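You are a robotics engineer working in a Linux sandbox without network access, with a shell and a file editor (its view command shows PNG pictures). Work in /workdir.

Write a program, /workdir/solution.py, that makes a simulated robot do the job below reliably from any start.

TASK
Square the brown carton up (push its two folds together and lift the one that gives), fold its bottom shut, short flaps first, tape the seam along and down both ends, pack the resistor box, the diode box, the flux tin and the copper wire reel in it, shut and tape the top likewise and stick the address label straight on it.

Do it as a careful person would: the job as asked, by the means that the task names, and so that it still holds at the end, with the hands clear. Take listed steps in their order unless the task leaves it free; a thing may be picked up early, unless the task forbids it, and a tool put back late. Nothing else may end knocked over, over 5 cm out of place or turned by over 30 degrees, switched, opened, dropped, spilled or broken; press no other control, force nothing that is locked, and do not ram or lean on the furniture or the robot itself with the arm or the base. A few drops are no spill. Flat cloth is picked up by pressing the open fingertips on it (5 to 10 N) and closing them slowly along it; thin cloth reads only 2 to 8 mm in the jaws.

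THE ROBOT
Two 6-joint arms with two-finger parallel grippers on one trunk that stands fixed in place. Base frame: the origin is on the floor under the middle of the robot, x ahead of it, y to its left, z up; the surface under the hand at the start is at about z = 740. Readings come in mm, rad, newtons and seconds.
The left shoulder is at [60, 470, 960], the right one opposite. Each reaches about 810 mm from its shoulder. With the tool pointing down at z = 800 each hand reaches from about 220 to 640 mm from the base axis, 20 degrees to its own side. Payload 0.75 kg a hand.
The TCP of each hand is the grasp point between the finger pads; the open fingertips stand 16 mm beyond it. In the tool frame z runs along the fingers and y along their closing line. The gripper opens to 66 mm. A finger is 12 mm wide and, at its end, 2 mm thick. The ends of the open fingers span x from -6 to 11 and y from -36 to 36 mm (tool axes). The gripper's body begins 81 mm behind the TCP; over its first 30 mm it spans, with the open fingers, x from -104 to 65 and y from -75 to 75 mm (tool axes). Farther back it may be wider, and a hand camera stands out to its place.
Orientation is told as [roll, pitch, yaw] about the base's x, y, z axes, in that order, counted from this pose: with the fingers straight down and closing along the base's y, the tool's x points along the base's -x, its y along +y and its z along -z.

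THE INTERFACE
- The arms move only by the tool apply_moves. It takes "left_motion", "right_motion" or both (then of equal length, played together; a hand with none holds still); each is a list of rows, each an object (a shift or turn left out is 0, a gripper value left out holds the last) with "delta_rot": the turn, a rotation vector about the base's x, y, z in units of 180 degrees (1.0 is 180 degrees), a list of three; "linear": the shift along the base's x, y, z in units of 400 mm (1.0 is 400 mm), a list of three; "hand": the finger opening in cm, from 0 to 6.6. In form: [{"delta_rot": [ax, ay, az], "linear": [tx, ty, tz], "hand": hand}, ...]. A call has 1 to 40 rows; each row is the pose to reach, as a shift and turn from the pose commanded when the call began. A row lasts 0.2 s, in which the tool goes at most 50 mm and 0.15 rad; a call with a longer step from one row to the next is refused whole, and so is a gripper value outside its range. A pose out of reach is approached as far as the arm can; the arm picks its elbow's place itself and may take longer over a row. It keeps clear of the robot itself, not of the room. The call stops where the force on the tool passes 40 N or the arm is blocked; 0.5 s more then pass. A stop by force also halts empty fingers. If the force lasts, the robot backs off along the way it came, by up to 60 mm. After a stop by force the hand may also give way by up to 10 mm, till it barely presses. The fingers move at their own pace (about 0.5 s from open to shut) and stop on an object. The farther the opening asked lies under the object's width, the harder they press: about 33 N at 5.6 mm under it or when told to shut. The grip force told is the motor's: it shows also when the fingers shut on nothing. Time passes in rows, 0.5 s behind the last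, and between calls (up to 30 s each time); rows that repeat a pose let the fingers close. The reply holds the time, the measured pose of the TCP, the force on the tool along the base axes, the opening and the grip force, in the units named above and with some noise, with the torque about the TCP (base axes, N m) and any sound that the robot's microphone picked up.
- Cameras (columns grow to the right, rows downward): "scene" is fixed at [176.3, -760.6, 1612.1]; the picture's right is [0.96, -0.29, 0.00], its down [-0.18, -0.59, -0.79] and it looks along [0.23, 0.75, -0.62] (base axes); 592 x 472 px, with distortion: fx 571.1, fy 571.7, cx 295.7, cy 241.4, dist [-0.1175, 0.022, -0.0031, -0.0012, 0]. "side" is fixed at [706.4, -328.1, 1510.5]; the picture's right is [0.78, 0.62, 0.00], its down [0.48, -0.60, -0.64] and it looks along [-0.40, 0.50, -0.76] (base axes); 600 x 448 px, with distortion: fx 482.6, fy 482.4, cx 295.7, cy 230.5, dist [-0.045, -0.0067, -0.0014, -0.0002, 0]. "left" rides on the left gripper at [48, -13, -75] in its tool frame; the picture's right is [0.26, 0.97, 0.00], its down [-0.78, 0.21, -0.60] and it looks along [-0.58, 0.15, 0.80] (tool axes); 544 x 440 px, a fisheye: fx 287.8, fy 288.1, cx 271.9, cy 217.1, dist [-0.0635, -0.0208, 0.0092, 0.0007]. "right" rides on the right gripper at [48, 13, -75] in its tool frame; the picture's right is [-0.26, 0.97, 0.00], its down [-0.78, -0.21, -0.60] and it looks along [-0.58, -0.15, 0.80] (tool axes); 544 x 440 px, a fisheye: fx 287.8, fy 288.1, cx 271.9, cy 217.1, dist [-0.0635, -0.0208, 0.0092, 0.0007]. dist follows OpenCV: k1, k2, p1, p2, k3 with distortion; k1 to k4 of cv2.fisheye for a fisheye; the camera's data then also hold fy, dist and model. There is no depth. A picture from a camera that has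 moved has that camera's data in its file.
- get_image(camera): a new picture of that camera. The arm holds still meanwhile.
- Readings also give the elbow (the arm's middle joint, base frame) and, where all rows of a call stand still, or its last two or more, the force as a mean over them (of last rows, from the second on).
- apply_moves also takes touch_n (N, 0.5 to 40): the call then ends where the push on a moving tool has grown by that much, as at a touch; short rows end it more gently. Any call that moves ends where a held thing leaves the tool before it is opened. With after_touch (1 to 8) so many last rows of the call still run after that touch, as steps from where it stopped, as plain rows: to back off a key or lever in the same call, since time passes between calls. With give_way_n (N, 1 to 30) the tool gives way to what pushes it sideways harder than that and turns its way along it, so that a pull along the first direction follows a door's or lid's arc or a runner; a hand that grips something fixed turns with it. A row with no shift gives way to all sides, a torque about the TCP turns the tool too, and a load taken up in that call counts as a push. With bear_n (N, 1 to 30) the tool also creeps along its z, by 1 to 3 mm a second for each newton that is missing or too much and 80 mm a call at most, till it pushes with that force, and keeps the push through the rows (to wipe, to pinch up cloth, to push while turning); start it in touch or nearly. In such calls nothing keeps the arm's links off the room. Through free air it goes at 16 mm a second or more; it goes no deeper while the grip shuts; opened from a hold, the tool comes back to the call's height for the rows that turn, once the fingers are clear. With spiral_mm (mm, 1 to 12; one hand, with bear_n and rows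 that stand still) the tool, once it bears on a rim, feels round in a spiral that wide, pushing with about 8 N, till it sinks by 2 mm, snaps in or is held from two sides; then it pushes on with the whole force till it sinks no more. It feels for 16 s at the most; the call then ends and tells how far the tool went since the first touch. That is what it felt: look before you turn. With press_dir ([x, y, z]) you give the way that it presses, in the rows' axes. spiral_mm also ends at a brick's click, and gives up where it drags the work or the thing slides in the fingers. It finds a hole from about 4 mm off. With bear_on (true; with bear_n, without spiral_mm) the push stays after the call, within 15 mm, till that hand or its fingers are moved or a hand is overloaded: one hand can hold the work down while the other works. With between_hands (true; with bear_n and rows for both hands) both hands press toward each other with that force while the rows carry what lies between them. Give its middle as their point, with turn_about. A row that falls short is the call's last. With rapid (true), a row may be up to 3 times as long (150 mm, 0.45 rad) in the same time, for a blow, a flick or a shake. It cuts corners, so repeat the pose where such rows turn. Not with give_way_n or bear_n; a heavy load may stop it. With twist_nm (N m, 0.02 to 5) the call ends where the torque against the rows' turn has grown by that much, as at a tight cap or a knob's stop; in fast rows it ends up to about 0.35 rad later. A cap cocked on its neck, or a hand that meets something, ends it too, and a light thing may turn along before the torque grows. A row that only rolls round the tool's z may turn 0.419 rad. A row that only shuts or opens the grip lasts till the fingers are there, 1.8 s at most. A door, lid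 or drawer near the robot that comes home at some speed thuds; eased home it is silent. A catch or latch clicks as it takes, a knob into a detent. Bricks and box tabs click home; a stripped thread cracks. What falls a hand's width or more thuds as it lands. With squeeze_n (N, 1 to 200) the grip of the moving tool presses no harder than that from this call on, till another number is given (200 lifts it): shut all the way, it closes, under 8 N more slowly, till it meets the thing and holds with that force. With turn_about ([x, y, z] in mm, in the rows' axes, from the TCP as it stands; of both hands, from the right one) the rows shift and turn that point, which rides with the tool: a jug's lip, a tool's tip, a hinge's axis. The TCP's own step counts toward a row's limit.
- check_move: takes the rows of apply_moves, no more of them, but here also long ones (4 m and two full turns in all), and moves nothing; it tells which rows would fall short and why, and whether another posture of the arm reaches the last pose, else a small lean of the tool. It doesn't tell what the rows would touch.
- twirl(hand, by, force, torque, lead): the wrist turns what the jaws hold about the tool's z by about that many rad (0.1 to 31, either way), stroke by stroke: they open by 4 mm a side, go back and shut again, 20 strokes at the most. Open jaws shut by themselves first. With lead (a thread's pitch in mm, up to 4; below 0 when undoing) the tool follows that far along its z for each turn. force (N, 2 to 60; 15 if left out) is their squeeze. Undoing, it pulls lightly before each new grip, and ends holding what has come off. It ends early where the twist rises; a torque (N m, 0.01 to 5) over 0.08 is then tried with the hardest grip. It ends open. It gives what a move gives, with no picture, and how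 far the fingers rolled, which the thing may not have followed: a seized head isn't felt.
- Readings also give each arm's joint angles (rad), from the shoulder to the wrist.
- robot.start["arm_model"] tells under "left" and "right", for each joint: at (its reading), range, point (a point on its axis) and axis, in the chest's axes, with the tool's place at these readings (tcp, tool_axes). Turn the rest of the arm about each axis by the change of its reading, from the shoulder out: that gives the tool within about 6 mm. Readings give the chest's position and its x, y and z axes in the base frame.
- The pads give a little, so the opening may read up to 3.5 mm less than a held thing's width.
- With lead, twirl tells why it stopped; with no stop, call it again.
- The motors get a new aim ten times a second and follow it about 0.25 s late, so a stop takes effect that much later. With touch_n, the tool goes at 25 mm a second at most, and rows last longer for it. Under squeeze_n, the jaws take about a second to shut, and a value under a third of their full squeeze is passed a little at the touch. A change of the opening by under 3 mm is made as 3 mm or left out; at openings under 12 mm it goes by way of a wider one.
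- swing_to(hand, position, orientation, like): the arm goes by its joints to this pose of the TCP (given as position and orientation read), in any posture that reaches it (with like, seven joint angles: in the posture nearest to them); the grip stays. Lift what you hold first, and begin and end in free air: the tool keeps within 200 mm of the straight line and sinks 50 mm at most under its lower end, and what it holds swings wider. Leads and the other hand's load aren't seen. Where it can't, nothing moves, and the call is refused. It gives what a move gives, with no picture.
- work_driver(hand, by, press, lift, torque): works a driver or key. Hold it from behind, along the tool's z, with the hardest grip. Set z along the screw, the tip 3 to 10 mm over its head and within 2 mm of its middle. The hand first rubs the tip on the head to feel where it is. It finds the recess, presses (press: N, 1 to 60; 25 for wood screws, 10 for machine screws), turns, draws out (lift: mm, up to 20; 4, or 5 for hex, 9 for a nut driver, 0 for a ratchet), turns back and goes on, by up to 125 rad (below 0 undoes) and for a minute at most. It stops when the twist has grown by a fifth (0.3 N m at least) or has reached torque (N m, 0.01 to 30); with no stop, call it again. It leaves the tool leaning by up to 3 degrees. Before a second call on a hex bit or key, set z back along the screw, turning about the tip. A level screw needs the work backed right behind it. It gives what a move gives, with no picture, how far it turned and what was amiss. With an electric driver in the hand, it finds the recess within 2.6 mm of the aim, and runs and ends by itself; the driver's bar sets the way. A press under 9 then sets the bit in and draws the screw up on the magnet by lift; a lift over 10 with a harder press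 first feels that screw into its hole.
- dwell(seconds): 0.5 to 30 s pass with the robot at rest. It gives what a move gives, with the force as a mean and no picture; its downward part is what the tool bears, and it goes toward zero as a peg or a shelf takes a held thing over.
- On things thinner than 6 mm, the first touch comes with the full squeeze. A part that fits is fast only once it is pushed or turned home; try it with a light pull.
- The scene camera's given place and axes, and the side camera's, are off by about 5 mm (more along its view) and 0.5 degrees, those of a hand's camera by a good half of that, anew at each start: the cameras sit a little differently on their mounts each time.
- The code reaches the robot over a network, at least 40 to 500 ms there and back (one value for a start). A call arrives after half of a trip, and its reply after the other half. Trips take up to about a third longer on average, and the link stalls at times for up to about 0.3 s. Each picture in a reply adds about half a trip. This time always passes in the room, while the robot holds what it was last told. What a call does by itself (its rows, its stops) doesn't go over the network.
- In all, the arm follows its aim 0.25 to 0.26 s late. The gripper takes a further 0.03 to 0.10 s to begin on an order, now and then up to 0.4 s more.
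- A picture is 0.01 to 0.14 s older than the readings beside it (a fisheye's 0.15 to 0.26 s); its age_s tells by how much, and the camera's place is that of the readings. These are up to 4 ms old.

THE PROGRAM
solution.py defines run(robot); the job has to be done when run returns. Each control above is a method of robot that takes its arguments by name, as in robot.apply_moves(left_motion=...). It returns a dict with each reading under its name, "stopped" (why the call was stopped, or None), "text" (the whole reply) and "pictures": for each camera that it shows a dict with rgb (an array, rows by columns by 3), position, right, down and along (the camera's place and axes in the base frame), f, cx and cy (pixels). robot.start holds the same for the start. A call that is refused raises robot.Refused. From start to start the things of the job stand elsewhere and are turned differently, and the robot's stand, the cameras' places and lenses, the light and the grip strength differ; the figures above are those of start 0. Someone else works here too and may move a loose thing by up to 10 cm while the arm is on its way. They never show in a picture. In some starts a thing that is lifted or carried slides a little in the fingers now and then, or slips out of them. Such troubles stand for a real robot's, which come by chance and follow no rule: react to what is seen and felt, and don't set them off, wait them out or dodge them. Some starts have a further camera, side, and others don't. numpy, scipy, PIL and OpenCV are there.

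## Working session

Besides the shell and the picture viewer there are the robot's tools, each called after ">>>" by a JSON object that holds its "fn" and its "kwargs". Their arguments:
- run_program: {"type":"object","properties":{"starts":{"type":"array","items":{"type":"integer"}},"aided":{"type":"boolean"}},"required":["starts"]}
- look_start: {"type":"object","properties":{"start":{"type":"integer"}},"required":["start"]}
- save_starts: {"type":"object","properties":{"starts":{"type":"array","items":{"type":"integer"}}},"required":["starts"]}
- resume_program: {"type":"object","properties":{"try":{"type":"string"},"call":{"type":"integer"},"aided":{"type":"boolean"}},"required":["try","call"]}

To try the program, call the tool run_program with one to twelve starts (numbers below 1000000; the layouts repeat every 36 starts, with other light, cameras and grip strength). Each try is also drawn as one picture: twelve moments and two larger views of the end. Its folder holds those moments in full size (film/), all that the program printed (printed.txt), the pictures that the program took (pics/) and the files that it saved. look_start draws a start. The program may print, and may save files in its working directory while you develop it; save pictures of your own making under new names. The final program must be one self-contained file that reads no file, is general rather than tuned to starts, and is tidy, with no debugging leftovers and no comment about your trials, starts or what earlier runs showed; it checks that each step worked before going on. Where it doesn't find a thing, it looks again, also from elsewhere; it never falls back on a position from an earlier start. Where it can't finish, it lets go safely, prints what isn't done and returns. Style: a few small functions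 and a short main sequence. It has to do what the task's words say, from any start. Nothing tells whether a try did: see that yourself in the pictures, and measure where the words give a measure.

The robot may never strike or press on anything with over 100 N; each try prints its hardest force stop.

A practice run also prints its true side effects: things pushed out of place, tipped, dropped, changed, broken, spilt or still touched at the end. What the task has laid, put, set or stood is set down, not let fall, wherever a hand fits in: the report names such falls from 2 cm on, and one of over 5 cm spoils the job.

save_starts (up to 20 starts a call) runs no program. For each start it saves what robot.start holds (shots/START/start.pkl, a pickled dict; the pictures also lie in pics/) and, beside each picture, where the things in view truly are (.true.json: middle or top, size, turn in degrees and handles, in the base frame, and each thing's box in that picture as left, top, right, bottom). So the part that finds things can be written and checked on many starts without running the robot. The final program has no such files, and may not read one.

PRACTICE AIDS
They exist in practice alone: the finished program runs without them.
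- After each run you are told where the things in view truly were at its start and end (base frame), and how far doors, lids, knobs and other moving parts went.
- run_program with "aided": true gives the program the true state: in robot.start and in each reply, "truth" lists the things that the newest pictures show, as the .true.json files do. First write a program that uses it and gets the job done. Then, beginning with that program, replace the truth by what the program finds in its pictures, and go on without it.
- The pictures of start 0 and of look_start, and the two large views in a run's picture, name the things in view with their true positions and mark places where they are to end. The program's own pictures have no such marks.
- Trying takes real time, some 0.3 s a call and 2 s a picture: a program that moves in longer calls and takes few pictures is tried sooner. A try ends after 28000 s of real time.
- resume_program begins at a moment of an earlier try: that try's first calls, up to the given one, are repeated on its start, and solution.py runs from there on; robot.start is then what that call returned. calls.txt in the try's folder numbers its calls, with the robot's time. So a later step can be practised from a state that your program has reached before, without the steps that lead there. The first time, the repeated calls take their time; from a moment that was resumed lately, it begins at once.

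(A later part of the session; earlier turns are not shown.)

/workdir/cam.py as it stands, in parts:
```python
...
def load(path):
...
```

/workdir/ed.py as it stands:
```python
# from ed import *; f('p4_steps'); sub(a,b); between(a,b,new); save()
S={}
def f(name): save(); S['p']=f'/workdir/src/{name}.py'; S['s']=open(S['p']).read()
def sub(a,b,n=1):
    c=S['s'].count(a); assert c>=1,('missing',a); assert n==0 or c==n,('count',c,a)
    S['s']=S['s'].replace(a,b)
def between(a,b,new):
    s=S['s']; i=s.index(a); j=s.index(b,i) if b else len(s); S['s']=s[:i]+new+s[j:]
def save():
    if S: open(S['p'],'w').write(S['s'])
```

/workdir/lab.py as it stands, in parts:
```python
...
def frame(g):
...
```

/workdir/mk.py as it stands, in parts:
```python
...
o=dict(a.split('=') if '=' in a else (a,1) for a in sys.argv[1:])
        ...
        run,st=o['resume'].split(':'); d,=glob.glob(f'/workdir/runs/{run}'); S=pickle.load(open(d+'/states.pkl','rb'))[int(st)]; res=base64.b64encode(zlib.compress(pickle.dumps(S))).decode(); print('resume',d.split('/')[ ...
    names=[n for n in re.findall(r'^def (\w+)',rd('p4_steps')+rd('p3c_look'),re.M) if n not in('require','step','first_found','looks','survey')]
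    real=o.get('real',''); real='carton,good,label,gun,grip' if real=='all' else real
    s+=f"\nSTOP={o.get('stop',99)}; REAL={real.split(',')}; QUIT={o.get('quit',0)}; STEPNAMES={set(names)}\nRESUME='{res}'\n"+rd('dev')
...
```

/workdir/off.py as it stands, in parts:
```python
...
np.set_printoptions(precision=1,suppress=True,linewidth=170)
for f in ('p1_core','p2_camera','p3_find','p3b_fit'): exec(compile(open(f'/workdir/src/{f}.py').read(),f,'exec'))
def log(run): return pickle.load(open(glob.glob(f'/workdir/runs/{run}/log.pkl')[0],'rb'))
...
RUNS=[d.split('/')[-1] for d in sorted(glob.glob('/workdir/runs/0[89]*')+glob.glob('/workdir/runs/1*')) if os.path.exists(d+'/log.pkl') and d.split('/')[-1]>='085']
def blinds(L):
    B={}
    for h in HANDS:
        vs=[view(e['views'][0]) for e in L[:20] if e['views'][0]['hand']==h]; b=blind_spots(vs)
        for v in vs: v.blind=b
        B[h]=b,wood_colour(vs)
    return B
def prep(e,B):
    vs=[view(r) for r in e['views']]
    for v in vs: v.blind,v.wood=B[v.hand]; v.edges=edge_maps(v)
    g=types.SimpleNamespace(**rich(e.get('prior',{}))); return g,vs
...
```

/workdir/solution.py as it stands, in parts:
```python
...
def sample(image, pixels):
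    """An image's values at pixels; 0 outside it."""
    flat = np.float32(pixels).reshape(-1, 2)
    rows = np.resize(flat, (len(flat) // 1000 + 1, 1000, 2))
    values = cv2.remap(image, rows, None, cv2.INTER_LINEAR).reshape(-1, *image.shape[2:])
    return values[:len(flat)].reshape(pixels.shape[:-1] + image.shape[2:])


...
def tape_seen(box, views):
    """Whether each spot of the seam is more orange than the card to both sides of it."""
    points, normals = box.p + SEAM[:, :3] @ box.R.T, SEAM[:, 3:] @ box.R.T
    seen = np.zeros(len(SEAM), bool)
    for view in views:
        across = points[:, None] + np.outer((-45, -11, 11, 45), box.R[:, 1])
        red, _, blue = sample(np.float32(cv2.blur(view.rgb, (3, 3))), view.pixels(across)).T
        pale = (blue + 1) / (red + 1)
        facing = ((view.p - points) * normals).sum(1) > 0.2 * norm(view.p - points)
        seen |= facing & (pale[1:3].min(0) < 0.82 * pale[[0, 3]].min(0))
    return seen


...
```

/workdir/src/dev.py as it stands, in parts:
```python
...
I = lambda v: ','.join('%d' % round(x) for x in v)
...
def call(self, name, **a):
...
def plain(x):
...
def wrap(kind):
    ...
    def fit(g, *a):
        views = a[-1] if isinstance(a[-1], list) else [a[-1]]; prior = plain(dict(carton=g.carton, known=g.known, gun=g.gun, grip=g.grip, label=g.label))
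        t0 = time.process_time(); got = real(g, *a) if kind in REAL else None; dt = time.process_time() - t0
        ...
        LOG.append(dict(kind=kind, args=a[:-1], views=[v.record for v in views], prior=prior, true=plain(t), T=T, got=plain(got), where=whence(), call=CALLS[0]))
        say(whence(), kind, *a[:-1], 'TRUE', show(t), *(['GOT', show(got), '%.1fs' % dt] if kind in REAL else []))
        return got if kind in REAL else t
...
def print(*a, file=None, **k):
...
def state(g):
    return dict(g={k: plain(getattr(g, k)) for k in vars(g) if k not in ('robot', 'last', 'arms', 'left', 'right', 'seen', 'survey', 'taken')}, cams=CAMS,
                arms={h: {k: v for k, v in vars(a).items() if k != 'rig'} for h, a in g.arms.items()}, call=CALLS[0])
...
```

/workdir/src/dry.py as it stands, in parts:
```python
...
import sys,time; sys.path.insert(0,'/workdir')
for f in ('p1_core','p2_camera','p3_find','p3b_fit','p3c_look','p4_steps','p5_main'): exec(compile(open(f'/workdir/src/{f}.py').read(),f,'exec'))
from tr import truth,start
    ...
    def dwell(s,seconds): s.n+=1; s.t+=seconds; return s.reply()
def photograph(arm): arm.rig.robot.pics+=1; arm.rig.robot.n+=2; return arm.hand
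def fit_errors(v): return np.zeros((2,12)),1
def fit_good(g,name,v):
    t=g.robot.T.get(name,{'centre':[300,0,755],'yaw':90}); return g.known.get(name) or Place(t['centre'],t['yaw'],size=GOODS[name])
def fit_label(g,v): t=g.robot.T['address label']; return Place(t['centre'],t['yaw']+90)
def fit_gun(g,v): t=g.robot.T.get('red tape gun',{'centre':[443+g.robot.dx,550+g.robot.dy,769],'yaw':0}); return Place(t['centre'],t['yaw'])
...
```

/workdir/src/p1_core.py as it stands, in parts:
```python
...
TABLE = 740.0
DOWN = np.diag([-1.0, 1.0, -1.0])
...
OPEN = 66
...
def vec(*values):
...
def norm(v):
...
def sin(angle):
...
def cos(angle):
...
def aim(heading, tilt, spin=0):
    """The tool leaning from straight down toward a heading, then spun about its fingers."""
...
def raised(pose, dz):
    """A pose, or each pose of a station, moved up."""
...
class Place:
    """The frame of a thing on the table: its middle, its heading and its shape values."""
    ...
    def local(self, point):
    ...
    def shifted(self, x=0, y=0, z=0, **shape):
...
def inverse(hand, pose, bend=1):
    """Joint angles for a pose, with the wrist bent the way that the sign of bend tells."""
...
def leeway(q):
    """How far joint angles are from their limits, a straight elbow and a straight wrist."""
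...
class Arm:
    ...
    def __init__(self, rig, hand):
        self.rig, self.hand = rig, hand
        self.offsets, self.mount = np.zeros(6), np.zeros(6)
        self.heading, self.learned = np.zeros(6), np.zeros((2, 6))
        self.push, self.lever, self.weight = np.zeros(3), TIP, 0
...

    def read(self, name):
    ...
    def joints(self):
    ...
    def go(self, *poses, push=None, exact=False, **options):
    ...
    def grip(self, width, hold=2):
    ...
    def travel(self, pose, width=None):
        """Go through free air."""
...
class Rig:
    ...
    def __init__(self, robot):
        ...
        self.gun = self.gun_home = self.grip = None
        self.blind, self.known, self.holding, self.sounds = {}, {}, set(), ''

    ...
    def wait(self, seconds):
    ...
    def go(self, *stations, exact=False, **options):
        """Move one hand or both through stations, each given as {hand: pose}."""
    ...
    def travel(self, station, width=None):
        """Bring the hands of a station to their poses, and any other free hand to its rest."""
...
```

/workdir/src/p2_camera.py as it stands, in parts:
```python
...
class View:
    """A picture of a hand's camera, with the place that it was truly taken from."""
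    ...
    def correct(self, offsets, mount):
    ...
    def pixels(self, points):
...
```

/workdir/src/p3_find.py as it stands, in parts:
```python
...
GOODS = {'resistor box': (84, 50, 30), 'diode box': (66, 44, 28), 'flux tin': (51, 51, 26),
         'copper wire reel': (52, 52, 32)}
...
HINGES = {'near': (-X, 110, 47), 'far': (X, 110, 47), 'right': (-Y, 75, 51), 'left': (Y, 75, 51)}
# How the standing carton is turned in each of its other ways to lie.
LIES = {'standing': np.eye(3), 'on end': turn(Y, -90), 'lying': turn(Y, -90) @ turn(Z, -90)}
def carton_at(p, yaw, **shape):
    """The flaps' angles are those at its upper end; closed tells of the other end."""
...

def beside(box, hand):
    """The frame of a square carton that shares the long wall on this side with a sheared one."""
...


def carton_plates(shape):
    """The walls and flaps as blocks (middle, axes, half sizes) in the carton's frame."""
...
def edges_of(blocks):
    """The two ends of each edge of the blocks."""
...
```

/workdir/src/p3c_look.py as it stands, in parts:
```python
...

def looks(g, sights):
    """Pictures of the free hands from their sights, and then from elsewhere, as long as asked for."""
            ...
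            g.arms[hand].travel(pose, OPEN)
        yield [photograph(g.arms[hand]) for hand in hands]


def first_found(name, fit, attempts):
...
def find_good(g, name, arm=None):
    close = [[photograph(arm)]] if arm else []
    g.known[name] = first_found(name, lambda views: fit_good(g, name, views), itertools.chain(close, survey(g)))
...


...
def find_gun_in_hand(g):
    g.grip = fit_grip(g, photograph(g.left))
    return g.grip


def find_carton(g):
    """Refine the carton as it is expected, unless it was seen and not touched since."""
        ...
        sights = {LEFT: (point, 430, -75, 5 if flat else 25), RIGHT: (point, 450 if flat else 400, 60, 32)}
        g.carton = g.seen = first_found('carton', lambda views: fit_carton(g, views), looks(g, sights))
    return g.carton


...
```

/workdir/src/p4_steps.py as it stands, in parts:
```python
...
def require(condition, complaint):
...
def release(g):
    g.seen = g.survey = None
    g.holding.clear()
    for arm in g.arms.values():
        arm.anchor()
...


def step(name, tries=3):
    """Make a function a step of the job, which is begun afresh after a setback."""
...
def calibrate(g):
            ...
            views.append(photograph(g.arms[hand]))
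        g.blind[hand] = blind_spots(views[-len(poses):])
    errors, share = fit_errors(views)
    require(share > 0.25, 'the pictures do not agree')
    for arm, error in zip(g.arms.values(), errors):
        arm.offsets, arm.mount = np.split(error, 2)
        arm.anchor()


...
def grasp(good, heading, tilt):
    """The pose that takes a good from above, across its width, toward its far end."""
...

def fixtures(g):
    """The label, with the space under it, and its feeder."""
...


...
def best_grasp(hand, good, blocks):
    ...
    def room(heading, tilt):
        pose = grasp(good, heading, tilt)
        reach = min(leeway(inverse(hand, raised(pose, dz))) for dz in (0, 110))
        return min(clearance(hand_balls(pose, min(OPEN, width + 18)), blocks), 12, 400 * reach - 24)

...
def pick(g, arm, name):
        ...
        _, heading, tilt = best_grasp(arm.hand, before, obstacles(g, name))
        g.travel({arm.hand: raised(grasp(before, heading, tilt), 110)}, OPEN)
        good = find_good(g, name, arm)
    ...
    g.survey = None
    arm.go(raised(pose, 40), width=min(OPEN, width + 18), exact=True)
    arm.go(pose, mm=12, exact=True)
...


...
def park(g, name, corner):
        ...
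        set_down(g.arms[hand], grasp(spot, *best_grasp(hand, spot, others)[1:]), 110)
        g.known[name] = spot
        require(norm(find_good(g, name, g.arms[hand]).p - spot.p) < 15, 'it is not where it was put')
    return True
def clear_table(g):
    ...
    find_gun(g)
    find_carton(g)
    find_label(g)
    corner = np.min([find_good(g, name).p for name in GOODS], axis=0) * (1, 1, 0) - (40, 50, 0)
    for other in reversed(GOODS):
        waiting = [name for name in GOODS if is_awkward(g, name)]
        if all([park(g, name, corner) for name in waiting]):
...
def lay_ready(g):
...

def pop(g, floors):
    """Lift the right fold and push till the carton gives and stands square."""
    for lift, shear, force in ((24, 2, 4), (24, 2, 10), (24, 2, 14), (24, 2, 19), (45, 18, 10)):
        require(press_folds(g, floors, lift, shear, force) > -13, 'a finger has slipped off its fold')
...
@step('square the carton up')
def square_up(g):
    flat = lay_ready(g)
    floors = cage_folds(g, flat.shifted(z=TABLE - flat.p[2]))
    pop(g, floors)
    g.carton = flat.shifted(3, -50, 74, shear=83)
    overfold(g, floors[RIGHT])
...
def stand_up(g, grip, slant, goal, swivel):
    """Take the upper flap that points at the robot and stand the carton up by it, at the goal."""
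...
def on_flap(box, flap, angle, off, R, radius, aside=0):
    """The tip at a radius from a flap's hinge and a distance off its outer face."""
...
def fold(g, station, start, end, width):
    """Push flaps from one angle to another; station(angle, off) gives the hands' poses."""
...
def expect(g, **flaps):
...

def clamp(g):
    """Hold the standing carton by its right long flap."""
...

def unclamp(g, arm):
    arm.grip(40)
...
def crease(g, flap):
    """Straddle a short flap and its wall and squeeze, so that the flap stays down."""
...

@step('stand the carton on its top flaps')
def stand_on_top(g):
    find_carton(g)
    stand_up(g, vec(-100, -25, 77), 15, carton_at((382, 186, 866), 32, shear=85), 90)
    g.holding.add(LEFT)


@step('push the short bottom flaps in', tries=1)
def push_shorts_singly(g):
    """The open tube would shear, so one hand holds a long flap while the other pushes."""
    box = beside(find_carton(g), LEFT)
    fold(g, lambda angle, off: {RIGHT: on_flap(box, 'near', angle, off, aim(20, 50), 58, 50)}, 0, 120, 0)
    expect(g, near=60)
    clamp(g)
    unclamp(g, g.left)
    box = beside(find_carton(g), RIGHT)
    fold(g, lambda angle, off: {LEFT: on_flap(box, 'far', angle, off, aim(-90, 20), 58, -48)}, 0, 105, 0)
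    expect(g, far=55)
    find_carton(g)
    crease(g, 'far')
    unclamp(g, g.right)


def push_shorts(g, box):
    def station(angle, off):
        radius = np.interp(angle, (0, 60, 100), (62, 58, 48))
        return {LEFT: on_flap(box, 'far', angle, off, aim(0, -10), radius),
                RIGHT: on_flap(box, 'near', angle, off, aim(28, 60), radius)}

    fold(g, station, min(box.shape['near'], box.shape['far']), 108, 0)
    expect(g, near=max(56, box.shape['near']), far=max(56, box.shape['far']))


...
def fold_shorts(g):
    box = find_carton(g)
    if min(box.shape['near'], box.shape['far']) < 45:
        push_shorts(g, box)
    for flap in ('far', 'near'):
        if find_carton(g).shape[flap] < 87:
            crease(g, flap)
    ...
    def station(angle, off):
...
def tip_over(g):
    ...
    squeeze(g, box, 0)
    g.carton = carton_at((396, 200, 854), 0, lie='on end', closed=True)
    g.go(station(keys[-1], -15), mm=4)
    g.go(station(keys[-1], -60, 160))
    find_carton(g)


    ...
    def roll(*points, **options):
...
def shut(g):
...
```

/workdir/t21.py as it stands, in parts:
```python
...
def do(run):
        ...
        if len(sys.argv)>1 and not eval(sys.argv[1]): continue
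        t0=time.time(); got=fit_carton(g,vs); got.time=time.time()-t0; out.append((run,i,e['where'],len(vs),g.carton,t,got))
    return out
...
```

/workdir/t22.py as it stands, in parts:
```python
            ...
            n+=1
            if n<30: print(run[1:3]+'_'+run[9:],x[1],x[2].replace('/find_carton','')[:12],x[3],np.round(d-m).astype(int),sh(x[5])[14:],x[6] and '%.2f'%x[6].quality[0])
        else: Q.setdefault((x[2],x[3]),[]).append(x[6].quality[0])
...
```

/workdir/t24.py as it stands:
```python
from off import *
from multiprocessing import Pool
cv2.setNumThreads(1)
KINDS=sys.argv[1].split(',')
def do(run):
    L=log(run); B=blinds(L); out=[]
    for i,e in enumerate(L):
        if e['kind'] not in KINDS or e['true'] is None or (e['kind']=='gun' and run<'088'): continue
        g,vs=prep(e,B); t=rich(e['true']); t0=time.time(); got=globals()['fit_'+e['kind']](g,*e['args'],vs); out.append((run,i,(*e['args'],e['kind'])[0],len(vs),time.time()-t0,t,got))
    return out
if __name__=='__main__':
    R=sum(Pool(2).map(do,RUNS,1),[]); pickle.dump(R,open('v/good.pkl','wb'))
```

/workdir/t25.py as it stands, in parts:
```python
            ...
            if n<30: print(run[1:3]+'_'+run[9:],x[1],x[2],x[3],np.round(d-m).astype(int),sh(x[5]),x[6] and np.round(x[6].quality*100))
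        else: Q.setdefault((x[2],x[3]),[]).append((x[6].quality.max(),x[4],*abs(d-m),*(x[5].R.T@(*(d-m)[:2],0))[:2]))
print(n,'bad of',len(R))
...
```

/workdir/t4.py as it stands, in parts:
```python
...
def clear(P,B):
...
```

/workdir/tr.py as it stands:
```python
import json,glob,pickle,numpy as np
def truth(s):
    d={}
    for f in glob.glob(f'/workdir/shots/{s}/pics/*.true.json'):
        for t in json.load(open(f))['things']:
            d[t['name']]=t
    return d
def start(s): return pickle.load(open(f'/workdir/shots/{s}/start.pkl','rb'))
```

```bash
cd /workdir; cat > src/p3b_fit.py <<'E'


# ---------------------------------------------------------------- what pictures show

BLURS = (6, 3, 1.5, 0.7)
# Colours as hues() tells them, less the table's, and how much each of the three values may differ.
TINTS = {'blue': ((-0.6, -0.73, -0.3), (0.3, 0.35, 0.8)), 'red': ((0.68, -0.2, -0.65), (0.3, 0.25, 0.8)),
         'yellow': ((0.08, 0.85, 0), (0.2, 0.4, 0.6)), 'orange': ((0.22, 0.5, -0.4), (0.15, 0.3, 0.6)),
         'black': ((-0.18, -0.29, -1.5), (0.2, 0.2, 0.7)), 'pale': ((-0.22, -0.35, 0.2), (0.18, 0.18, 0.6)),
         'maroon': ((0.55, -0.22, -1.3), (0.3, 0.25, 0.9)), 'card': ((0, 0, -0.15), (0.1, 0.15, 0.35)),
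         'slit': ((0, 0, -1.2), (0.3, 0.3, 0.6))}


def blurred(image, sigma):
    return cv2.GaussianBlur(np.float32(image), (0, 0), sigma)


def sample(image, pixels):
    """An image's values at pixels; 0 outside it."""
    flat = np.float32(pixels).reshape(-1, 2)
    rows = np.resize(flat, (len(flat) // 1000 + 1, 1000, 2))
    values = cv2.remap(image, rows, None, cv2.INTER_LINEAR).reshape(-1, *image.shape[2:])
    return values[:len(flat)].reshape(pixels.shape[:-1] + image.shape[2:])


def hues(view):
    """How red, how yellow and how bright each pixel is."""
    red, green, blue = cv2.split(np.log(blurred(view.rgb, 0.7) + 8))
    return np.dstack([red - green, green - blue, green])


def blind_spots(views):
    """Where a hand's pictures never show anything but its own black fingers and their rim."""
    brightest = np.max([cv2.blur(view.rgb[..., 1], (3, 3)) for view in views], axis=0)
    dark = brightest < 0.45 * np.sort(brightest, axis=None)[-30000]
    return cv2.dilate(np.uint8(dark), np.ones((7, 7))) > 0


def table_colour(views, blind):
    spots = np.mgrid[300:640:10, -130:580:10, TABLE:TABLE + 1].reshape(3, -1).T
    found = np.vstack([sample(hues(view) * ~blind[..., None], view.pixels(spots)) for view in views])
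    return np.median(found[found[:, 2] > 3], axis=0)


def prepare(view, blind, table):
    """Give a view its edges, from much blurred to sharp: their strength at twice their angle, and 1 if not blind."""
    view.blind, view.hues = blind, hues(view) - np.float32(table)
    dx, dy = (cv2.Sobel(view.hues, -1, *order) for order in ((1, 0), (0, 1)))
    power = (dx * dx + dy * dy).sum(2)
    usual = blurred(power, 3) + 8 * np.median(power[~blind])
    edges = np.dstack([(dy * dy - dx * dx).sum(2), -2 * (dx * dy).sum(2), usual]) * (~blind / usual)[..., None]
    view.edges = [blurred(edges, sigma) for sigma in BLURS]
    return view


def tint_maps(view, tint, wanted):
    """How much each pixel has a tint, or lacks it, from much blurred to sharp."""
    middle, spread = TINTS[tint]
    like = np.exp(-norm((view.hues - middle) / spread) ** 4 / 4)
    return [blurred((like if wanted else 1 - like) * ~view.blind, sigma) for sigma in BLURS]


def on_edges(view, pieces, level):
    """For each piece of a line: how well it lies on an edge that runs its way, whether it is in view, its length."""
    ends = view.pixels(pieces)
    run, middle = (ends[..., 1, :] - ends[..., 0, :]) @ (1, 1j) + 0.01, (ends[..., 0, :] + ends[..., 1, :]) / 2
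    found = sample(view.edges[level], middle)
    return (found[..., :2] @ (1, -1j) * run / run.conj()).real, found[..., 2], abs(run)


# ---------------------------------------------------------------- patterns, and where they fit

def strokes(ends, count=8):
    """Lines cut into short pieces, all given by their ends."""
    ends = np.reshape(ends, (-1, 2, 3))
    points = np.linspace(ends[:, 0], ends[:, 1], count + 1)
    return np.stack([points[:-1], points[1:]], axis=2).reshape(-1, 2, 3)


def rectangle(x, y, z, half_x, half_y):
    corners = (x, y, z) + vec((-1, -1, 0), (1, -1, 0), (1, 1, 0), (-1, 1, 0)) * (half_x, half_y, 0)
    return strokes(np.stack([corners, np.roll(corners, 1, axis=0)], axis=1), 6)


def circle(x, y, z, radius, first=0, last=360, count=24):
    angles = np.linspace(first, last, count + 1)
    points = (x, y, z) + radius * np.c_[cos(angles), sin(angles), 0 * angles]
    return np.stack([points[:-1], points[1:]], axis=1)


def good_pattern(name):
    """A pattern holds a thing's edges, and lines on and round it with the tint that they have or lack."""
    (x, y, z), tint = vec(*GOODS[name]) / 2, dict(zip(GOODS, ('blue', 'red', 'yellow', 'black')))[name]
    if x == y:
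        return [circle(0, 0, z, x)], [(circle(0, 0, z, x - 5), tint, True), (circle(0, 0, z, x + 6), tint, False)]
    return ([rectangle(0, 0, z, x, y), rectangle(0, -0.24 * y, z, x - 3, 0.62 * y)],
            [(rectangle(0, 0, z, x - 1.5, y - 1.5), tint, True), (rectangle(x / 2, 0.7 * y, z, x / 3, 2), tint, True),
             (rectangle(0, -0.24 * y, z, x - 7, 0.4 * y), 'pale', True)])


LABEL = ([rectangle(0, 0, 0, 57, 38)],
         [(rectangle(0, 0, 0, 52, 33), 'pale', True), (rectangle(0, 0, 0, 62, 43), 'pale', False)])
SLITS = strokes([(-125, 35, 3), (-53, 35, 3), (53, 35, 3), (125, 35, 3)])
FLAT = ([rectangle(0, 0, 3, 127, 187), SLITS],
        [(SLITS, 'slit', True), (np.vstack([SLITS + 10 * Y, SLITS - 10 * Y, SLITS * (0.35, 1, 1)]), 'card', True)])
# The tape gun from above: its handle, the roll on its hub, and the roller.
ROLLER = vec(142.5, -51.5, 0)
GUN = ([rectangle(-89, -18, 15, 64, 11), circle(39, 9.5, 25, 36), circle(39, 9.5, 25, 53), circle(*ROLLER + 27 * Z, 11)],
       [(rectangle(-89, -18, 18, 59, 6), 'red', True), (circle(39, 9.5, 25, 30), 'red', True),
        (circle(39, 9.5, 25, 45), 'orange', True)])
# The gun from below, as the hand that holds it sees it: the end of its plate, the handle and the roll.
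HELD_GUN = ([strokes([(-36.3, -33, -29), (-36.3, 23, -29), (-36.3, -33, -25.5), (-36.3, 23, -25.5),
                      (-36.3, 23, -29), (0, 23, -29), (-152, -25, -10), (-152, -11, -10),
                      (-145, -7.2, -11), (-45, -7.2, -11), (-145, -28.8, -11), (-45, -28.8, -11)]),
             circle(39, 9.5, 26, 53, 125, 188, 8), circle(39, 9.5, -23, 53.3, 90, 135, 4)],
            [(rectangle(-96, -18, -13, 51, 7), 'maroon', True), (circle(39, 9.5, 18, 53, 120, 165, 4), 'orange', True),
             (strokes([(-147, -3, -13), (-45, -3, -13), (-157, -25, -10), (-157, -11, -10)]), 'maroon', False)])


def pattern_score(pattern, views, place):
    """A function that tells how well a pattern fits in each view; place(points, ways) puts it in the room."""
    pieces, patches = np.vstack(pattern[0]), pattern[1]
    maps = [[tint_maps(view, *patch[1:]) for patch in patches] for view in views]

    def score(ways, level):
        edges, spots, rows = place(pieces, ways), [place(patch[0].mean(1), ways) for patch in patches], []
        for view, tints in zip(views, maps):
            found, in_view, _ = np.mean(on_edges(view, edges, level), axis=-1)
            colours = [sample(tint[level], view.pixels(points)).mean(1) for tint, points in zip(tints, spots)]
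            rows.append(np.prod(colours, axis=0) ** (1 / len(colours)) * (0.3 + found / (in_view + 0.1)))
        return np.array(rows)
    return score


def best_of(score, ways, level, count):
    scores = np.hstack([score(some, level).sum(0) for some in np.array_split(ways, len(ways) // 500 + 1)])
    return ways[np.argsort(-scores)[:count]]


def search(score, ways, step, rounds):
    """Improve the best ways by trying others round each; a round gives the sharpness and how many are kept."""
    rng = np.random.default_rng(0)
    for level, kept in rounds:
        best = best_of(score, ways, level, kept)[:, None]
        near = np.hstack([best, best + rng.normal(size=(len(best), 16 + 60 // kept, len(step))) * step * BLURS[level]])
        ways = near[range(len(best)), score(np.vstack(near), level).sum(0).reshape(len(best), -1).argmax(1)]
    return ways[0]


ROUNDS = (0, 40), (1, 40), (1, 20), (2, 10), (2, 5), (3, 2), (3, 1), (3, 1)


def round_about(way, spread, count):
    return np.vstack([way, way + np.random.default_rng(0).uniform(-1, 1, (count, len(way))) * spread])


def placed(points, ways, z):
    """Points of a thing for each of its ways (x, y, yaw) to stand."""
    R = Rotation.from_euler('z', ways[:, 2:], degrees=True).as_matrix()
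    moved = points.reshape(-1, 3) @ R.transpose(0, 2, 1) + np.c_[ways[:, :2], np.full(len(ways), z)][:, None]
    return moved.reshape(len(ways), *points.shape)


def in_hand(points, ways):
    """Points of the gun in the tool frame, for each way (its angle, the TCP's place on it) to hold it."""
    R = Rotation.from_euler('y', ways[:, :1], degrees=True).as_matrix() @ DOWN
    return ((points.reshape(-1, 3) - ways[:, None, 1:]) @ R.transpose(0, 2, 1)).reshape(len(ways), *points.shape)


def locate(pattern, views, low, high, yaws, least=0.7, **shape):
    """The place between two level corners where a pattern fits, or None."""
    score = pattern_score(pattern, views, lambda points, ways: placed(points, ways, low[2]))
    grid = np.mgrid[low[0]:high[0]:7, low[1]:high[1]:7, :1].reshape(3, -1).T
    ways = best_of(score, np.vstack([grid + (0, 0, yaw) for yaw in yaws]), 0, 1500)
    way = search(score, ways, vec(0.6, 0.6, np.ptp(yaws) ** 0.5 / 20), ROUNDS[1:])
    QUALITY[:] = score(way[None], 3)[:, 0]
    if score(way[None], 3).max() > least:
        return Place((*way[:2], low[2]), way[2], **shape)


QUALITY = []


def fit_good(g, name, views):
    length, width, height = size = GOODS[name]
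    yaws = range(-180, 180, 20) if length > width else [0]
    return locate(good_pattern(name), views, (230, -200, TABLE + height / 2), (720, 420), yaws, size=size)


def fit_label(g, views):
    return locate(LABEL, views, (400, -150, TABLE + 75), (680, 220), range(-30, 31, 10), 0.6)


def fit_gun(g, views):
    return locate(GUN, views, (300, 400, TABLE + 29), (620, 700), range(-40, 41, 8), 1)


def fit_grip(g, view):
    """The angle that the gun has swung by in the jaws, and its roller in the tool frame."""
    p, R = view.tool
    score = pattern_score(HELD_GUN, [view], lambda points, ways: p + in_hand(points, ways) @ R.T)
    way = search(score, round_about(vec(112, -105, -18, -3), (30, 25, 2, 16), 6000), vec(0.2, 0.4, 0.15, 0.3), ROUNDS)
    QUALITY[:] = score(way[None], 3)[:, 0]
    if score(way[None], 3).max() > 0.7:
        return way[0], in_hand(ROLLER, way[None])[0]


# ---------------------------------------------------------------- fitting the carton

def in_sight(eye, pieces, blocks):
    """The pieces that no block hides from an eye."""
    p, R, half = map(np.array, zip(*blocks))
    start, way = (eye - p)[:, None] @ R, (pieces.mean(1) - eye) @ R + 1e-9
    reach = (half[:, None] - 0.3) / abs(way)
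    enter, leave = (-start / way - reach).max(2), (-start / way + reach).min(2)
    return pieces[~(enter < np.minimum(leave, 1)).any(0)]


def shares(ends):
    """A weight for each piece in a picture, so that pieces on top of each other count once."""
    a, b = np.complex64(ends @ (1, 1j)).T
    run = b - a + 0.01
    off = ((a + b)[:, None] - (a + b)) / (2 * run)
    i, j = np.nonzero((abs(off.real) < 0.5) & (abs(off.imag) < 6 / abs(run)))
    return 1 / np.bincount(i, np.exp(-(off.imag[i, j] * abs(run[j])) ** 2 / 8) * np.cos(np.angle(run[i] / run[j])) ** 8)


def carton_score(box, views, doubt=0.0):
    """A function that tells, in pixels of edge, how well a carton of this shape fits at ways near its own."""
    plates = carton_plates(box.shape)
    edges = edges_of(plates)
    pieces = strokes(edges[norm(edges[:, 1] - edges[:, 0]) > 6])
    shown = [in_sight(box.local(view.p), pieces, plates) for view in views]
    weights = [shares(view.pixels(box.p + its @ box.R.T)) for view, its in zip(views, shown)]

    def score(ways, level):
        rows = [on_edges(view, placed(its, ways, box.p[2]), level) for view, its in zip(views, shown)]
        return np.array([(found - doubt * in_view) * length @ w for (found, in_view, length), w in zip(rows, weights)])
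    return score


def merit(box, views, level=3, doubt=0.0):
    return carton_score(box, views, doubt)(vec([*box.p[:2], box.yaw]), level).sum()


def align(box, views, spread, count, rounds):
    ways = np.vstack([round_about(vec(*box.p[:2], box.yaw), np.divide(spread, k), count // k ** 2) for k in (1, 4)])
    way = search(carton_score(box, views), ways, vec(0.6, 0.6, 0.3), rounds)
    return Place((*way[:2], box.p[2]), way[2], **box.shape)


def refine(expected, views):
    """Move the carton, shear it and turn its flaps till it fits."""
    def best(trials, level):
        return max(trials, key=lambda trial: merit(trial, views, level) - 3 * abs(trial.shape['shear'] - shear)
                   - 0.5 * sum(abs(trial.shape[flap] - expected.shape[flap]) for flap in HINGES))

    def angles(flap, changes):
        """A long flap is open, or else it is held or taped shut."""
        near = np.add(box.shape[flap], changes)
        return np.minimum(near, 115) if flap in ('near', 'far') else {90, *near[near < 62]}

    shear = expected.shape['shear']
    box = align(expected, views, (120, 110, 36), 6000, ROUNDS[:5])
    box = best([align(box.shifted(shear=shear + more), views, (12, 12, 4), 150, ROUNDS[4:7]) for more in range(-8, 9, 4)], 2)
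    for level, changes in ((1, range(-54, 55, 6)), (2, range(-9, 10, 3)), (3, range(-2, 3))):
        for flap in HINGES if box.shape['lie'] == 'standing' else ():
            box = best([box.shifted(**{flap: angle}) for angle in angles(flap, changes)], level)
        box = best([box.shifted(shear=box.shape['shear'] + more) for more in range(-2, 3)], max(level, 2))
        box = align(box, views, (0, 0, 0), 0, [(max(level, 2), 1)] * 3)
    return box


def fit_carton(g, views):
    """The carton as it is expected, or else lying as it did when it was last seen, or None."""
    guesses = [g.carton] + [g.seen] * bool(g.seen and abs(g.seen.p[2] - g.carton.p[2]) > 5)
    for guess in guesses:
        if guess is None or guess.shape['shear'] < 10:
            return locate(FLAT, views, (270, 90, TABLE + 5), (610, 400), range(-40, 41, 5), 0.3, **FLAT_SHAPE)
        box = refine(guess, views)
        QUALITY[:] = [merit(box, views) / (merit(box, views) - merit(box, views, doubt=1))]
        if merit(box, views, doubt=0.58) > 0:
            return box


# Spots that the tape has to cover, in the shut carton's frame, each with the normal of its face.
SEAM = np.array([(114, 0, z, *X) for z in (13, 30, 45)] + [(x, 0, 55, *Z) for x in np.linspace(102, -102, 13)]
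                + [(-114, 0, z, *-X) for z in (45, 30, 13)])


def tape_seen(box, views):
    """Whether each spot of the seam is more orange than the card to both sides of it."""
    points, normals = box.p + SEAM[:, :3] @ box.R.T, SEAM[:, 3:] @ box.R.T
    seen = np.zeros(len(SEAM), bool)
    for view in views:
        across = points[:, None] + np.outer((-45, -11, 11, 45), box.R[:, 1])
        red, _, blue = sample(np.float32(cv2.blur(view.rgb, (3, 3))), view.pixels(across)).T
        pale = (blue + 1) / (red + 1)
        facing = ((view.p - points) * normals).sum(1) > 0.2 * norm(view.p - points)
        seen |= facing & (pale[1:3].min(0) < 0.82 * pale[[0, 3]].min(0))
    return seen
E
cat > ed1.py <<'E'
from ed import *
f('p3_find')
sub('''def beside(''','''FLAT_SHAPE = carton_at((0, 0, 0), 0, lie='lying', shear=2).shape


def beside(''')
save()
s=open('/workdir/off.py').read()
s=s.replace("""        for v in vs: v.blind=b
        B[h]=b,wood_colour(vs)""","""        B[h]=b,table_colour(vs,b)""").replace("v.blind,v.wood=B[v.hand]; v.edges=edge_maps(v)","prepare(v,*B[v.hand])")
open('/workdir/off.py','w').write(s)
for n in ('t21.py','t24.py'):
    s=open('/workdir/'+n).read().replace("got.time=time.time()-t0; out","got=got or Place((0,0,0),0,**FLAT_SHAPE); got.quality=np.array(QUALITY); got.time=time.time()-t0; out").replace("vs); out.append((run,i,(*","vs); got=got or Place((0,0,0),0); got.quality=np.array(QUALITY); out.append((run,i,(*"); open('/workdir/'+n,'w').write(s)
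s=open('/workdir/t22.py').read().replace("quality[0]","quality.max()"); open('/workdir/t22.py','w').write(s)
E
python3 ed1.py; time OMP_NUM_THREADS=1 python3 t21.py "t.shape['lie']=='lying'"; python3 t22.py; python3 - <<'E'
import sys; sys.path.insert(0,'/workdir')
from off import *
R=pickle.load(open('/workdir/v/cart.pkl','rb'))
for run in RUNS:
    d=np.array([[*(x[6].p-x[5].p)[:2],x[6].yaw-x[5].yaw] for x in R if x[0]==run and x[5].shape['shear']<10])
    if len(d)>3: print(run,len(d),np.median(d,0),np.ptp(d,axis=0))
E
```

```text
time 0.8713209818949742
85_24 21 clear_table 2 [ 0  2 -2  0  0  0  0  0] y0 lly s2 n0 f0 r0 l0 1.00
1 bad of 113
('clear_table/find_carton', 2) 25 0.80 0.91 1.19
('square_up/lay_ready/find_carton', 2) 70 0.87 0.99 1.15
('square_up/find_carton', 2) 17 0.75 0.83 1.16
085_start24 4 [-5.9  4.6  1.8] [0.7 2.6 2.7]
085_start25 5 [-1.9  2.5  0.2] [0.7 0.5 0.4]
085_start4 5 [-0.2 -1.7  1.3] [1.2 2.4 1.3]
086_start24 4 [-6.4  5.5  1.4] [1.7 4.4 2.4]
086_start25 10 [-2.4  2.5  0.2] [1.8 3.6 0.7]
086_start4 5 [ 0.8 -2.   0.8] [2.6 1.2 1.9]
088_start0 7 [-2.8 -3.5  0.1] [2.4 1.4 0.6]
088_start25 7 [-2.7  2.3  0.1] [0.7 1.7 0.6]
088_start31 7 [ 2.6 -0.1  0.2] [2.4 0.6 0.5]
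088_start4 7 [ 0.5 -2.6  1.4] [2.3 3.8 1. ]
089_start21 5 [-5.6  0.7  0.2] [2.  0.5 0.4]
089_start23 4 [1.2 2.4 0. ] [1.1 2.1 1.4]
real	0m59.323s
user	1m53.898s
sys	0m2.032s
```

```bash
cd /workdir; cat > ed1.py <<'E'
from ed import *
f('p3b_fit')
sub("""            return locate(FLAT, views, (270, 90, TABLE + 5), (610, 400), range(-40, 41, 5), 0.3, **FLAT_SHAPE)
""","""            flat = locate(FLAT, views, (270, 90, TABLE + 5), (610, 400), range(-40, 41, 5), 0.55, **FLAT_SHAPE)
            return flat and align(flat, views, (3, 3, 1), 50, ROUNDS[4:])
""")
f('p2_camera')
sub("""def photograph(arm):
    arm.rig.wait(0.5)
    arm.rig.call('get_image', camera=arm.hand)
    return View(arm.hand, arm.joints(), arm.rig.last['pictures'][arm.hand]).correct(arm.offsets, arm.mount)
""","""def photograph(arm):
    arm.rig.wait(0.5)
    arm.rig.call('get_image', camera=arm.hand)
    return View(arm.hand, arm.joints(), arm.rig.last['pictures'][arm.hand]).correct(arm.offsets, arm.mount)
""")
f('p1_core')
sub("""        self.offsets, self.mount = np.zeros(6), np.zeros(6)
""","""        self.offsets, self.mount, self.blind, self.table = np.zeros(6), np.zeros(6), None, None
""")
sub("self.blind, self.known, self.holding, self.sounds = {}, {}, set(), ''","self.known, self.holding, self.sounds = {}, set(), ''")
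f('p3c_look')
sub("""def looks(g, sights):""","""def look(arm):
    return prepare(photograph(arm), arm.blind, arm.table)


def looks(g, sights):""")
sub("yield [photograph(g.arms[hand]) for hand in hands]","yield [look(g.arms[hand]) for hand in hands]")
sub("close = [[photograph(arm)]] if arm else []","close = [[look(arm)]] if arm else []")
sub("""    g.grip = fit_grip(g, photograph(g.left))
""","""    views = (prepare(photograph(g.left), g.left.blind & False, g.left.table) for _ in range(2))
    g.grip = first_found('tape gun', lambda view: fit_grip(g, view), views)
""")
sub("""        g.carton = g.seen = first_found('carton', lambda views: fit_carton(g, views), looks(g, sights))
""","""        enough = (views for views in itertools.accumulate(looks(g, sights)) if len(views) > 1)
        g.carton = g.seen = first_found('carton', lambda views: fit_carton(g, views), enough)
""")
f('p4_steps')
sub("""    g.seen = g.survey = None
    g.holding.clear()
""","""    g.carton, g.survey = g.carton and g.carton.shifted(), None
    g.holding.clear()
""")
sub("""        g.blind[hand] = blind_spots(views[-len(poses):])
""","")
sub("""        arm.offsets, arm.mount = np.split(error, 2)
""","""        own = [view for view in views if view.hand == arm.hand]
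        arm.offsets, arm.mount = np.split(error, 2)
        arm.blind = blind_spots(own)
        arm.table = table_colour(own, arm.blind)
""")
sub("""def fixtures(g):""","""def behind(pose):
    \"\"\"Where the hand looks at what it is to take with this pose.\"\"\"
    return pose[0] - 110 * pose[1][:, 2] + 10 * Z, pose[1]


def fixtures(g):""")
sub("reach = min(leeway(inverse(hand, raised(pose, dz))) for dz in (0, 110))","reach = min(leeway(inverse(hand, near)) for near in (pose, raised(pose, 110), behind(pose)))")
sub("""        g.survey = None
        find_good(g, name, g.arms[hand])
""","""        g.survey = None
        find_good(g, name)
""")
sub("g.travel({arm.hand: raised(grasp(before, heading, tilt), 110)}, OPEN)","g.travel({arm.hand: behind(grasp(before, heading, tilt))}, OPEN)")
sub("arm.go(raised(pose, 40), width=min(OPEN, width + 18), exact=True)","arm.go(raised(pose, 80), raised(pose, 40), width=min(OPEN, width + 18), exact=True)")
sub("""        g.known[name] = spot
        require(norm(find_good(g, name, g.arms[hand]).p - spot.p) < 15""","""        require(norm(find_good(g, name).p - spot.p) < 15""")
sub("""    pop(g, floors)
    g.carton = flat.shifted(3, -50, 74, shear=83)
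""","""    g.carton = flat.shifted(3, -50, 73, shear=83)
    pop(g, floors)
""")
sub("""def square_up(g):
    flat = lay_ready(g)
""","""def square_up(g):
    if find_carton(g).shape['shear'] > 72:
        return
    flat = lay_ready(g)
""")
between("def clamp(g)","def unclamp",'''def clamp(g, arm):
    """Hold the standing carton by the long flap on this hand's side."""
    box = beside(find_carton(g), arm.hand)
    pose = box.pose((-30, -77, 96), aim(0, 48)) if arm is g.right else box.pose((0, 77, 96), aim(0, 0))
    arm.travel(raised(pose, 70), 50)
    arm.go(raised(pose, 45), exact=True)
    arm.go(pose, mm=12, exact=True)
    arm.grip(0)
    require(arm.width() > 1, 'the flap is not in the fingers')
    g.holding.add(arm.hand)


''')
between("@step('stand the carton on its top flaps')","def push_shorts(g",'''@step('stand the carton on its top flaps')
def stand_on_top(g):
    if find_carton(g).shape['lie'] == 'lying':
        stand_up(g, vec(-100, -25, 77), 15, carton_at((382, 186, 866), 32, shear=79), 90)
        g.holding.add(LEFT)
    require(find_carton(g).shape['lie'] == 'standing', 'it has slipped back')


@step('push the short bottom flaps in')
def push_shorts_singly(g):
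    """The open tube would shear, so one hand holds a long flap while the other pushes."""
    if find_carton(g).shape['near'] < 42:
        if LEFT not in g.holding:
            clamp(g, g.left)
        box = beside(g.carton, LEFT)
        fold(g, lambda angle, off: {RIGHT: on_flap(box, 'near', angle, off, aim(20, 50), 58, 50)}, 0, 120, 0)
        g.carton = box.shifted(-4, near=60, shear=87)
        require(find_carton(g).shape['near'] > 42, 'the near one springs back')
    clamp(g, g.right)
    if LEFT in g.holding:
        unclamp(g, g.left)
    expect(g)
    if find_carton(g).shape['far'] < 42:
        box = beside(g.carton, RIGHT)
        fold(g, lambda angle, off: {LEFT: on_flap(box, 'far', angle, off, aim(-90, 20), 58, -48)}, 0, 105, 0)
        expect(g, far=55)
        require(find_carton(g).shape['far'] > 42, 'the far one springs back')
    crease(g, 'far')
    unclamp(g, g.right)


''')
sub("""    box = find_carton(g)
    if abs(box.yaw) > 6:
""","""    box = find_carton(g)
    if box.shape['lie'] == 'on end':
        return
    if abs(box.yaw) > 6:
""")
sub("""    g.go(station(keys[-1], -60, 160))
    find_carton(g)
""","""    g.go(station(keys[-1], -60, 160))
    require(find_carton(g).shape['lie'] == 'on end', 'it has slipped back')
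""")
sub("""    find_carton(g)
    stand_up(g, vec(-96, 0, 112), 10, carton_at((385, 182, 792.5), 32, closed=True), 0)
    unclamp(g, g.left)
    find_carton(g)
""","""    if find_carton(g).shape['lie'] == 'on end':
        stand_up(g, vec(-96, 0, 112), 10, carton_at((385, 182, 792.5), 32, closed=True, shear=92), 0)
        unclamp(g, g.left)
    require(find_carton(g).shape['lie'] == 'standing', 'it has slipped back')
""")
sub("lie='on end', closed=True)","lie='on end', closed=True, shear=87)")
f('dev')
sub("'%.1fs' % dt]","'q' + I(100 * np.array(QUALITY)), '%.1fs' % dt]")
sub("if k not in ('robot', 'last', 'arms', 'left', 'right', 'seen', 'survey', 'taken')}","if k not in ('robot', 'last', 'arms', 'left', 'right', 'survey', 'taken')}")
sub("prior = plain(dict(carton=g.carton,","prior = plain(dict(seen=g.seen, carton=g.carton,")
save()
s=open('mk.py').read().replace("real=o.get('real',''); real='carton,good,label,gun,grip' if","real=o.get('real','all'); real='carton,good,label,gun,grip,tape' if").replace("'looks','survey')","'looks','survey','look')"); open('mk.py','w').write(s)
E
python3 ed1.py; cat src/dry.py
```

```text
# offline kinematic dry run: python3 src/dry.py layout [verbose]
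import sys,time; sys.path.insert(0,'/workdir')
for f in ('p1_core','p2_camera','p3_find','p3b_fit','p3c_look','p4_steps','p5_main'): exec(compile(open(f'/workdir/src/{f}.py').read(),f,'exec'))
from tr import truth,start
import pickle
np.set_printoptions(precision=2,suppress=True,linewidth=170)
def where():
    f=sys._getframe(); o=[]
    while f:
        if f.f_code.co_filename in('p4_steps','p3c_look') and f.f_code.co_name not in('attempt','<lambda>','first_found','looks'): o.append(f.f_code.co_name)
        if f.f_code.co_name=='travel' and 'travel' not in o: o.append('travel')
        f=f.f_back
    return '/'.join(o[::-1])
class Fake:
    class Refused(Exception): pass
    def __init__(s,n):
        st=start(n); s.q={h:np.delete(st[h+'_joint angles'],2) for h in HANDS}; s.w={h:66 for h in HANDS}; s.t=0; s.n=0; s.worst={}; s.start=s.reply(); s.T=truth(n); s.pics=0
        T=s.T; pl=[t for k,t in T.items() if 'black banana' in k]; s.dx=50*(n in(17,24,29))-50*(n==15); s.dy=50*(n in (11,12,14,16,24,26,29,31,32))
    def reply(s):
        r=dict(stopped=None,text='heard: rip, rip',t=s.t)
        for h in HANDS:
            p,R=forward(h,s.q[h]); r.update({h+'_position':p,h+'_orientation':Rotation.from_matrix(R@DOWN).as_euler('xyz'),h+'_joint angles':np.insert(s.q[h],2,0),h+'_gripper_width':s.w[h]})
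        return r
    def note(s,k,v): key=(where(),k); s.worst[key]=min(s.worst.get(key,1e9),v)
    def check(s,hs):
        B={h:arm_balls(h,s.q[h]) for h in HANDS}; a,b=B.values(); s.note('gap',(norm(a[:,None,:3]-b[:,:3])-a[:,None,3]-b[:,3]).min()+10)
        for h in hs:
            b=B[h]; body=np.vstack([b[:15],b[17:19],b[21:]]); g=s.g
            s.note(h[0]+'lim',200*leeway(s.q[h])); s.note(h[0]+'wall',(640+s.dy-b[:,1]-b[:,3]).min()); s.note(h[0]+'card',((670+s.dx+np.maximum(b[:,2]-740,0)*.4-b[:,0])*.93-b[:,3]).min())
            s.note(h[0]+'plate',clearance(b[:-2],[(vec(0,0,700),np.eye(3),vec(150,600,133))]+BASES)); s.note(h[0]+'table',(body[:,2]-body[:,3]-740).min()); s.note(h[0]+'rear',b[23,0]+80)
            if g.label: s.note(h[0]+'feeder',clearance(b,fixtures(g)))
            goods=[block_of(p) for k,p in g.known.items() if k in GOODS]
            if goods and not any(k in where() for k in('park','pack')): s.note(h[0]+'goods',clearance(b,goods)+5)
            if g.carton and ('travel' in where() or 'label' in where() or 'pick' in where() or 'gun' in where()): s.note(h[0]+'carton',clearance(b if 'travel' in where() else body,g.blocks))
    def apply_moves(s,**m):
        s.n+=1; base={k[:-7]:forward(k[:-7],s.q[k[:-7]]) for k in m}
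        for rows in zip(*m.values()):
            for h,r in zip(base,rows):
                q=inverse(h,(base[h][0]+400*vec(*r['linear']),cv2.Rodrigues(np.pi*vec(*r['delta_rot']))[0]@base[h][1]),s.q[h][4]); s.note(h[0]+'jump',100*(.6-abs(q-s.q[h]).max())); s.q[h]=q
                if 'hand' in r: s.w[h]=max(10*r['hand'],(22 if 'gun' in where() or 'roll' in where() else 48 if 'pick' in where() else 4))
            s.t+=.2; s.check(base)
        s.t+=.8; return s.reply()
    def swing_to(s,hand,position,orientation,like): s.n+=1; s.t+=2; s.q[hand]=inverse(hand,(vec(*position),Rotation.from_euler('xyz',orientation).as_matrix()@DOWN),like[5]); return s.reply()
    def dwell(s,seconds): s.n+=1; s.t+=seconds; return s.reply()
def photograph(arm): arm.rig.robot.pics+=1; arm.rig.robot.n+=2; return arm.hand
def fit_errors(v): return np.zeros((2,12)),1
def fit_good(g,name,v):
    t=g.robot.T.get(name,{'centre':[300,0,755],'yaw':90}); return g.known.get(name) or Place(t['centre'],t['yaw'],size=GOODS[name])
def fit_label(g,v): t=g.robot.T['address label']; return Place(t['centre'],t['yaw']+90)
def fit_gun(g,v): t=g.robot.T.get('red tape gun',{'centre':[443+g.robot.dx,550+g.robot.dy,769],'yaw':0}); return Place(t['centre'],t['yaw'])
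def fit_grip(g,v): return hanging(122)
def fit_carton(g,v):
    if g.carton: return g.carton.shifted()
    t=g.robot.T['brown carton inside']; yaw=t['yaw']+90; return carton_at(vec(*t['top'][:2],745)+turn(Z,yaw)@(45,-75,0),yaw,lie='lying',shear=2)
def tape_seen(b,v): return np.ones(19,bool)
_pf=press_folds
def press_folds(*a): return 0*_pf(*a)
_slide=slide
def slide(arm,a,b,f):
    _slide(arm,a,b,f); g=arm.rig
    if f==6:
        n=min(g.known,key=lambda n:norm(g.known[n].p-a[0])); g.known[n]=Place(g.known[n].p+b[0]-a[0],g.known[n].yaw,**g.known[n].shape); print(' RAKE',n[0],arm.hand[0],end='')
_park=park
def park(g,name,c):
    b=g.known[name]; r=_park(g,name,c); a=g.known[name]
    if a is not b or not r: print(' ',name[0],'%d,%d'%tuple(b.p[:2]),'>%d,%d,%d'%(*a.p[:2],a.yaw) if r else 'NOROOM',end='')
    return r
_Rig=Rig
def Rig(robot): robot.g=_Rig(robot); return robot.g
def rooms(g):
    o=[]; g.carton=carton_at((355,285,792.5),5,closed=True,left=-50,right=-50)
    while g.known:
        r,n=max((best_grasp(LEFT,g.known[n],obstacles(g,n))[0],n) for n in GOODS if n in g.known); o.append('%s%d%s'%(n[0],r,'WAY'*int(in_the_way(g,outline(g.known[n],0))))); del g.known[n]
    print(' |',*o,end='')
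if len(sys.argv)>2 and sys.argv[2]=='park': JOB=JOB[1:2]+(rooms,)
elif len(sys.argv)>2: JOB=JOB[1:]
for n in eval('('+sys.argv[1]+',)'):
    r=Fake(n); t=time.time(); print(n,end=''); run(r); print('  calls',r.n,'pics',r.pics,'t',round(r.t),'cpu',round(time.time()-t)); by={}
    for (w,k),v in r.worst.items():
        if v<12 and not(k.endswith('carton') and v>0): by.setdefault(w,[]).append('%s %d'%(k,v))
    for w,l in by.items(): print('     ',w,':',', '.join(l))
```

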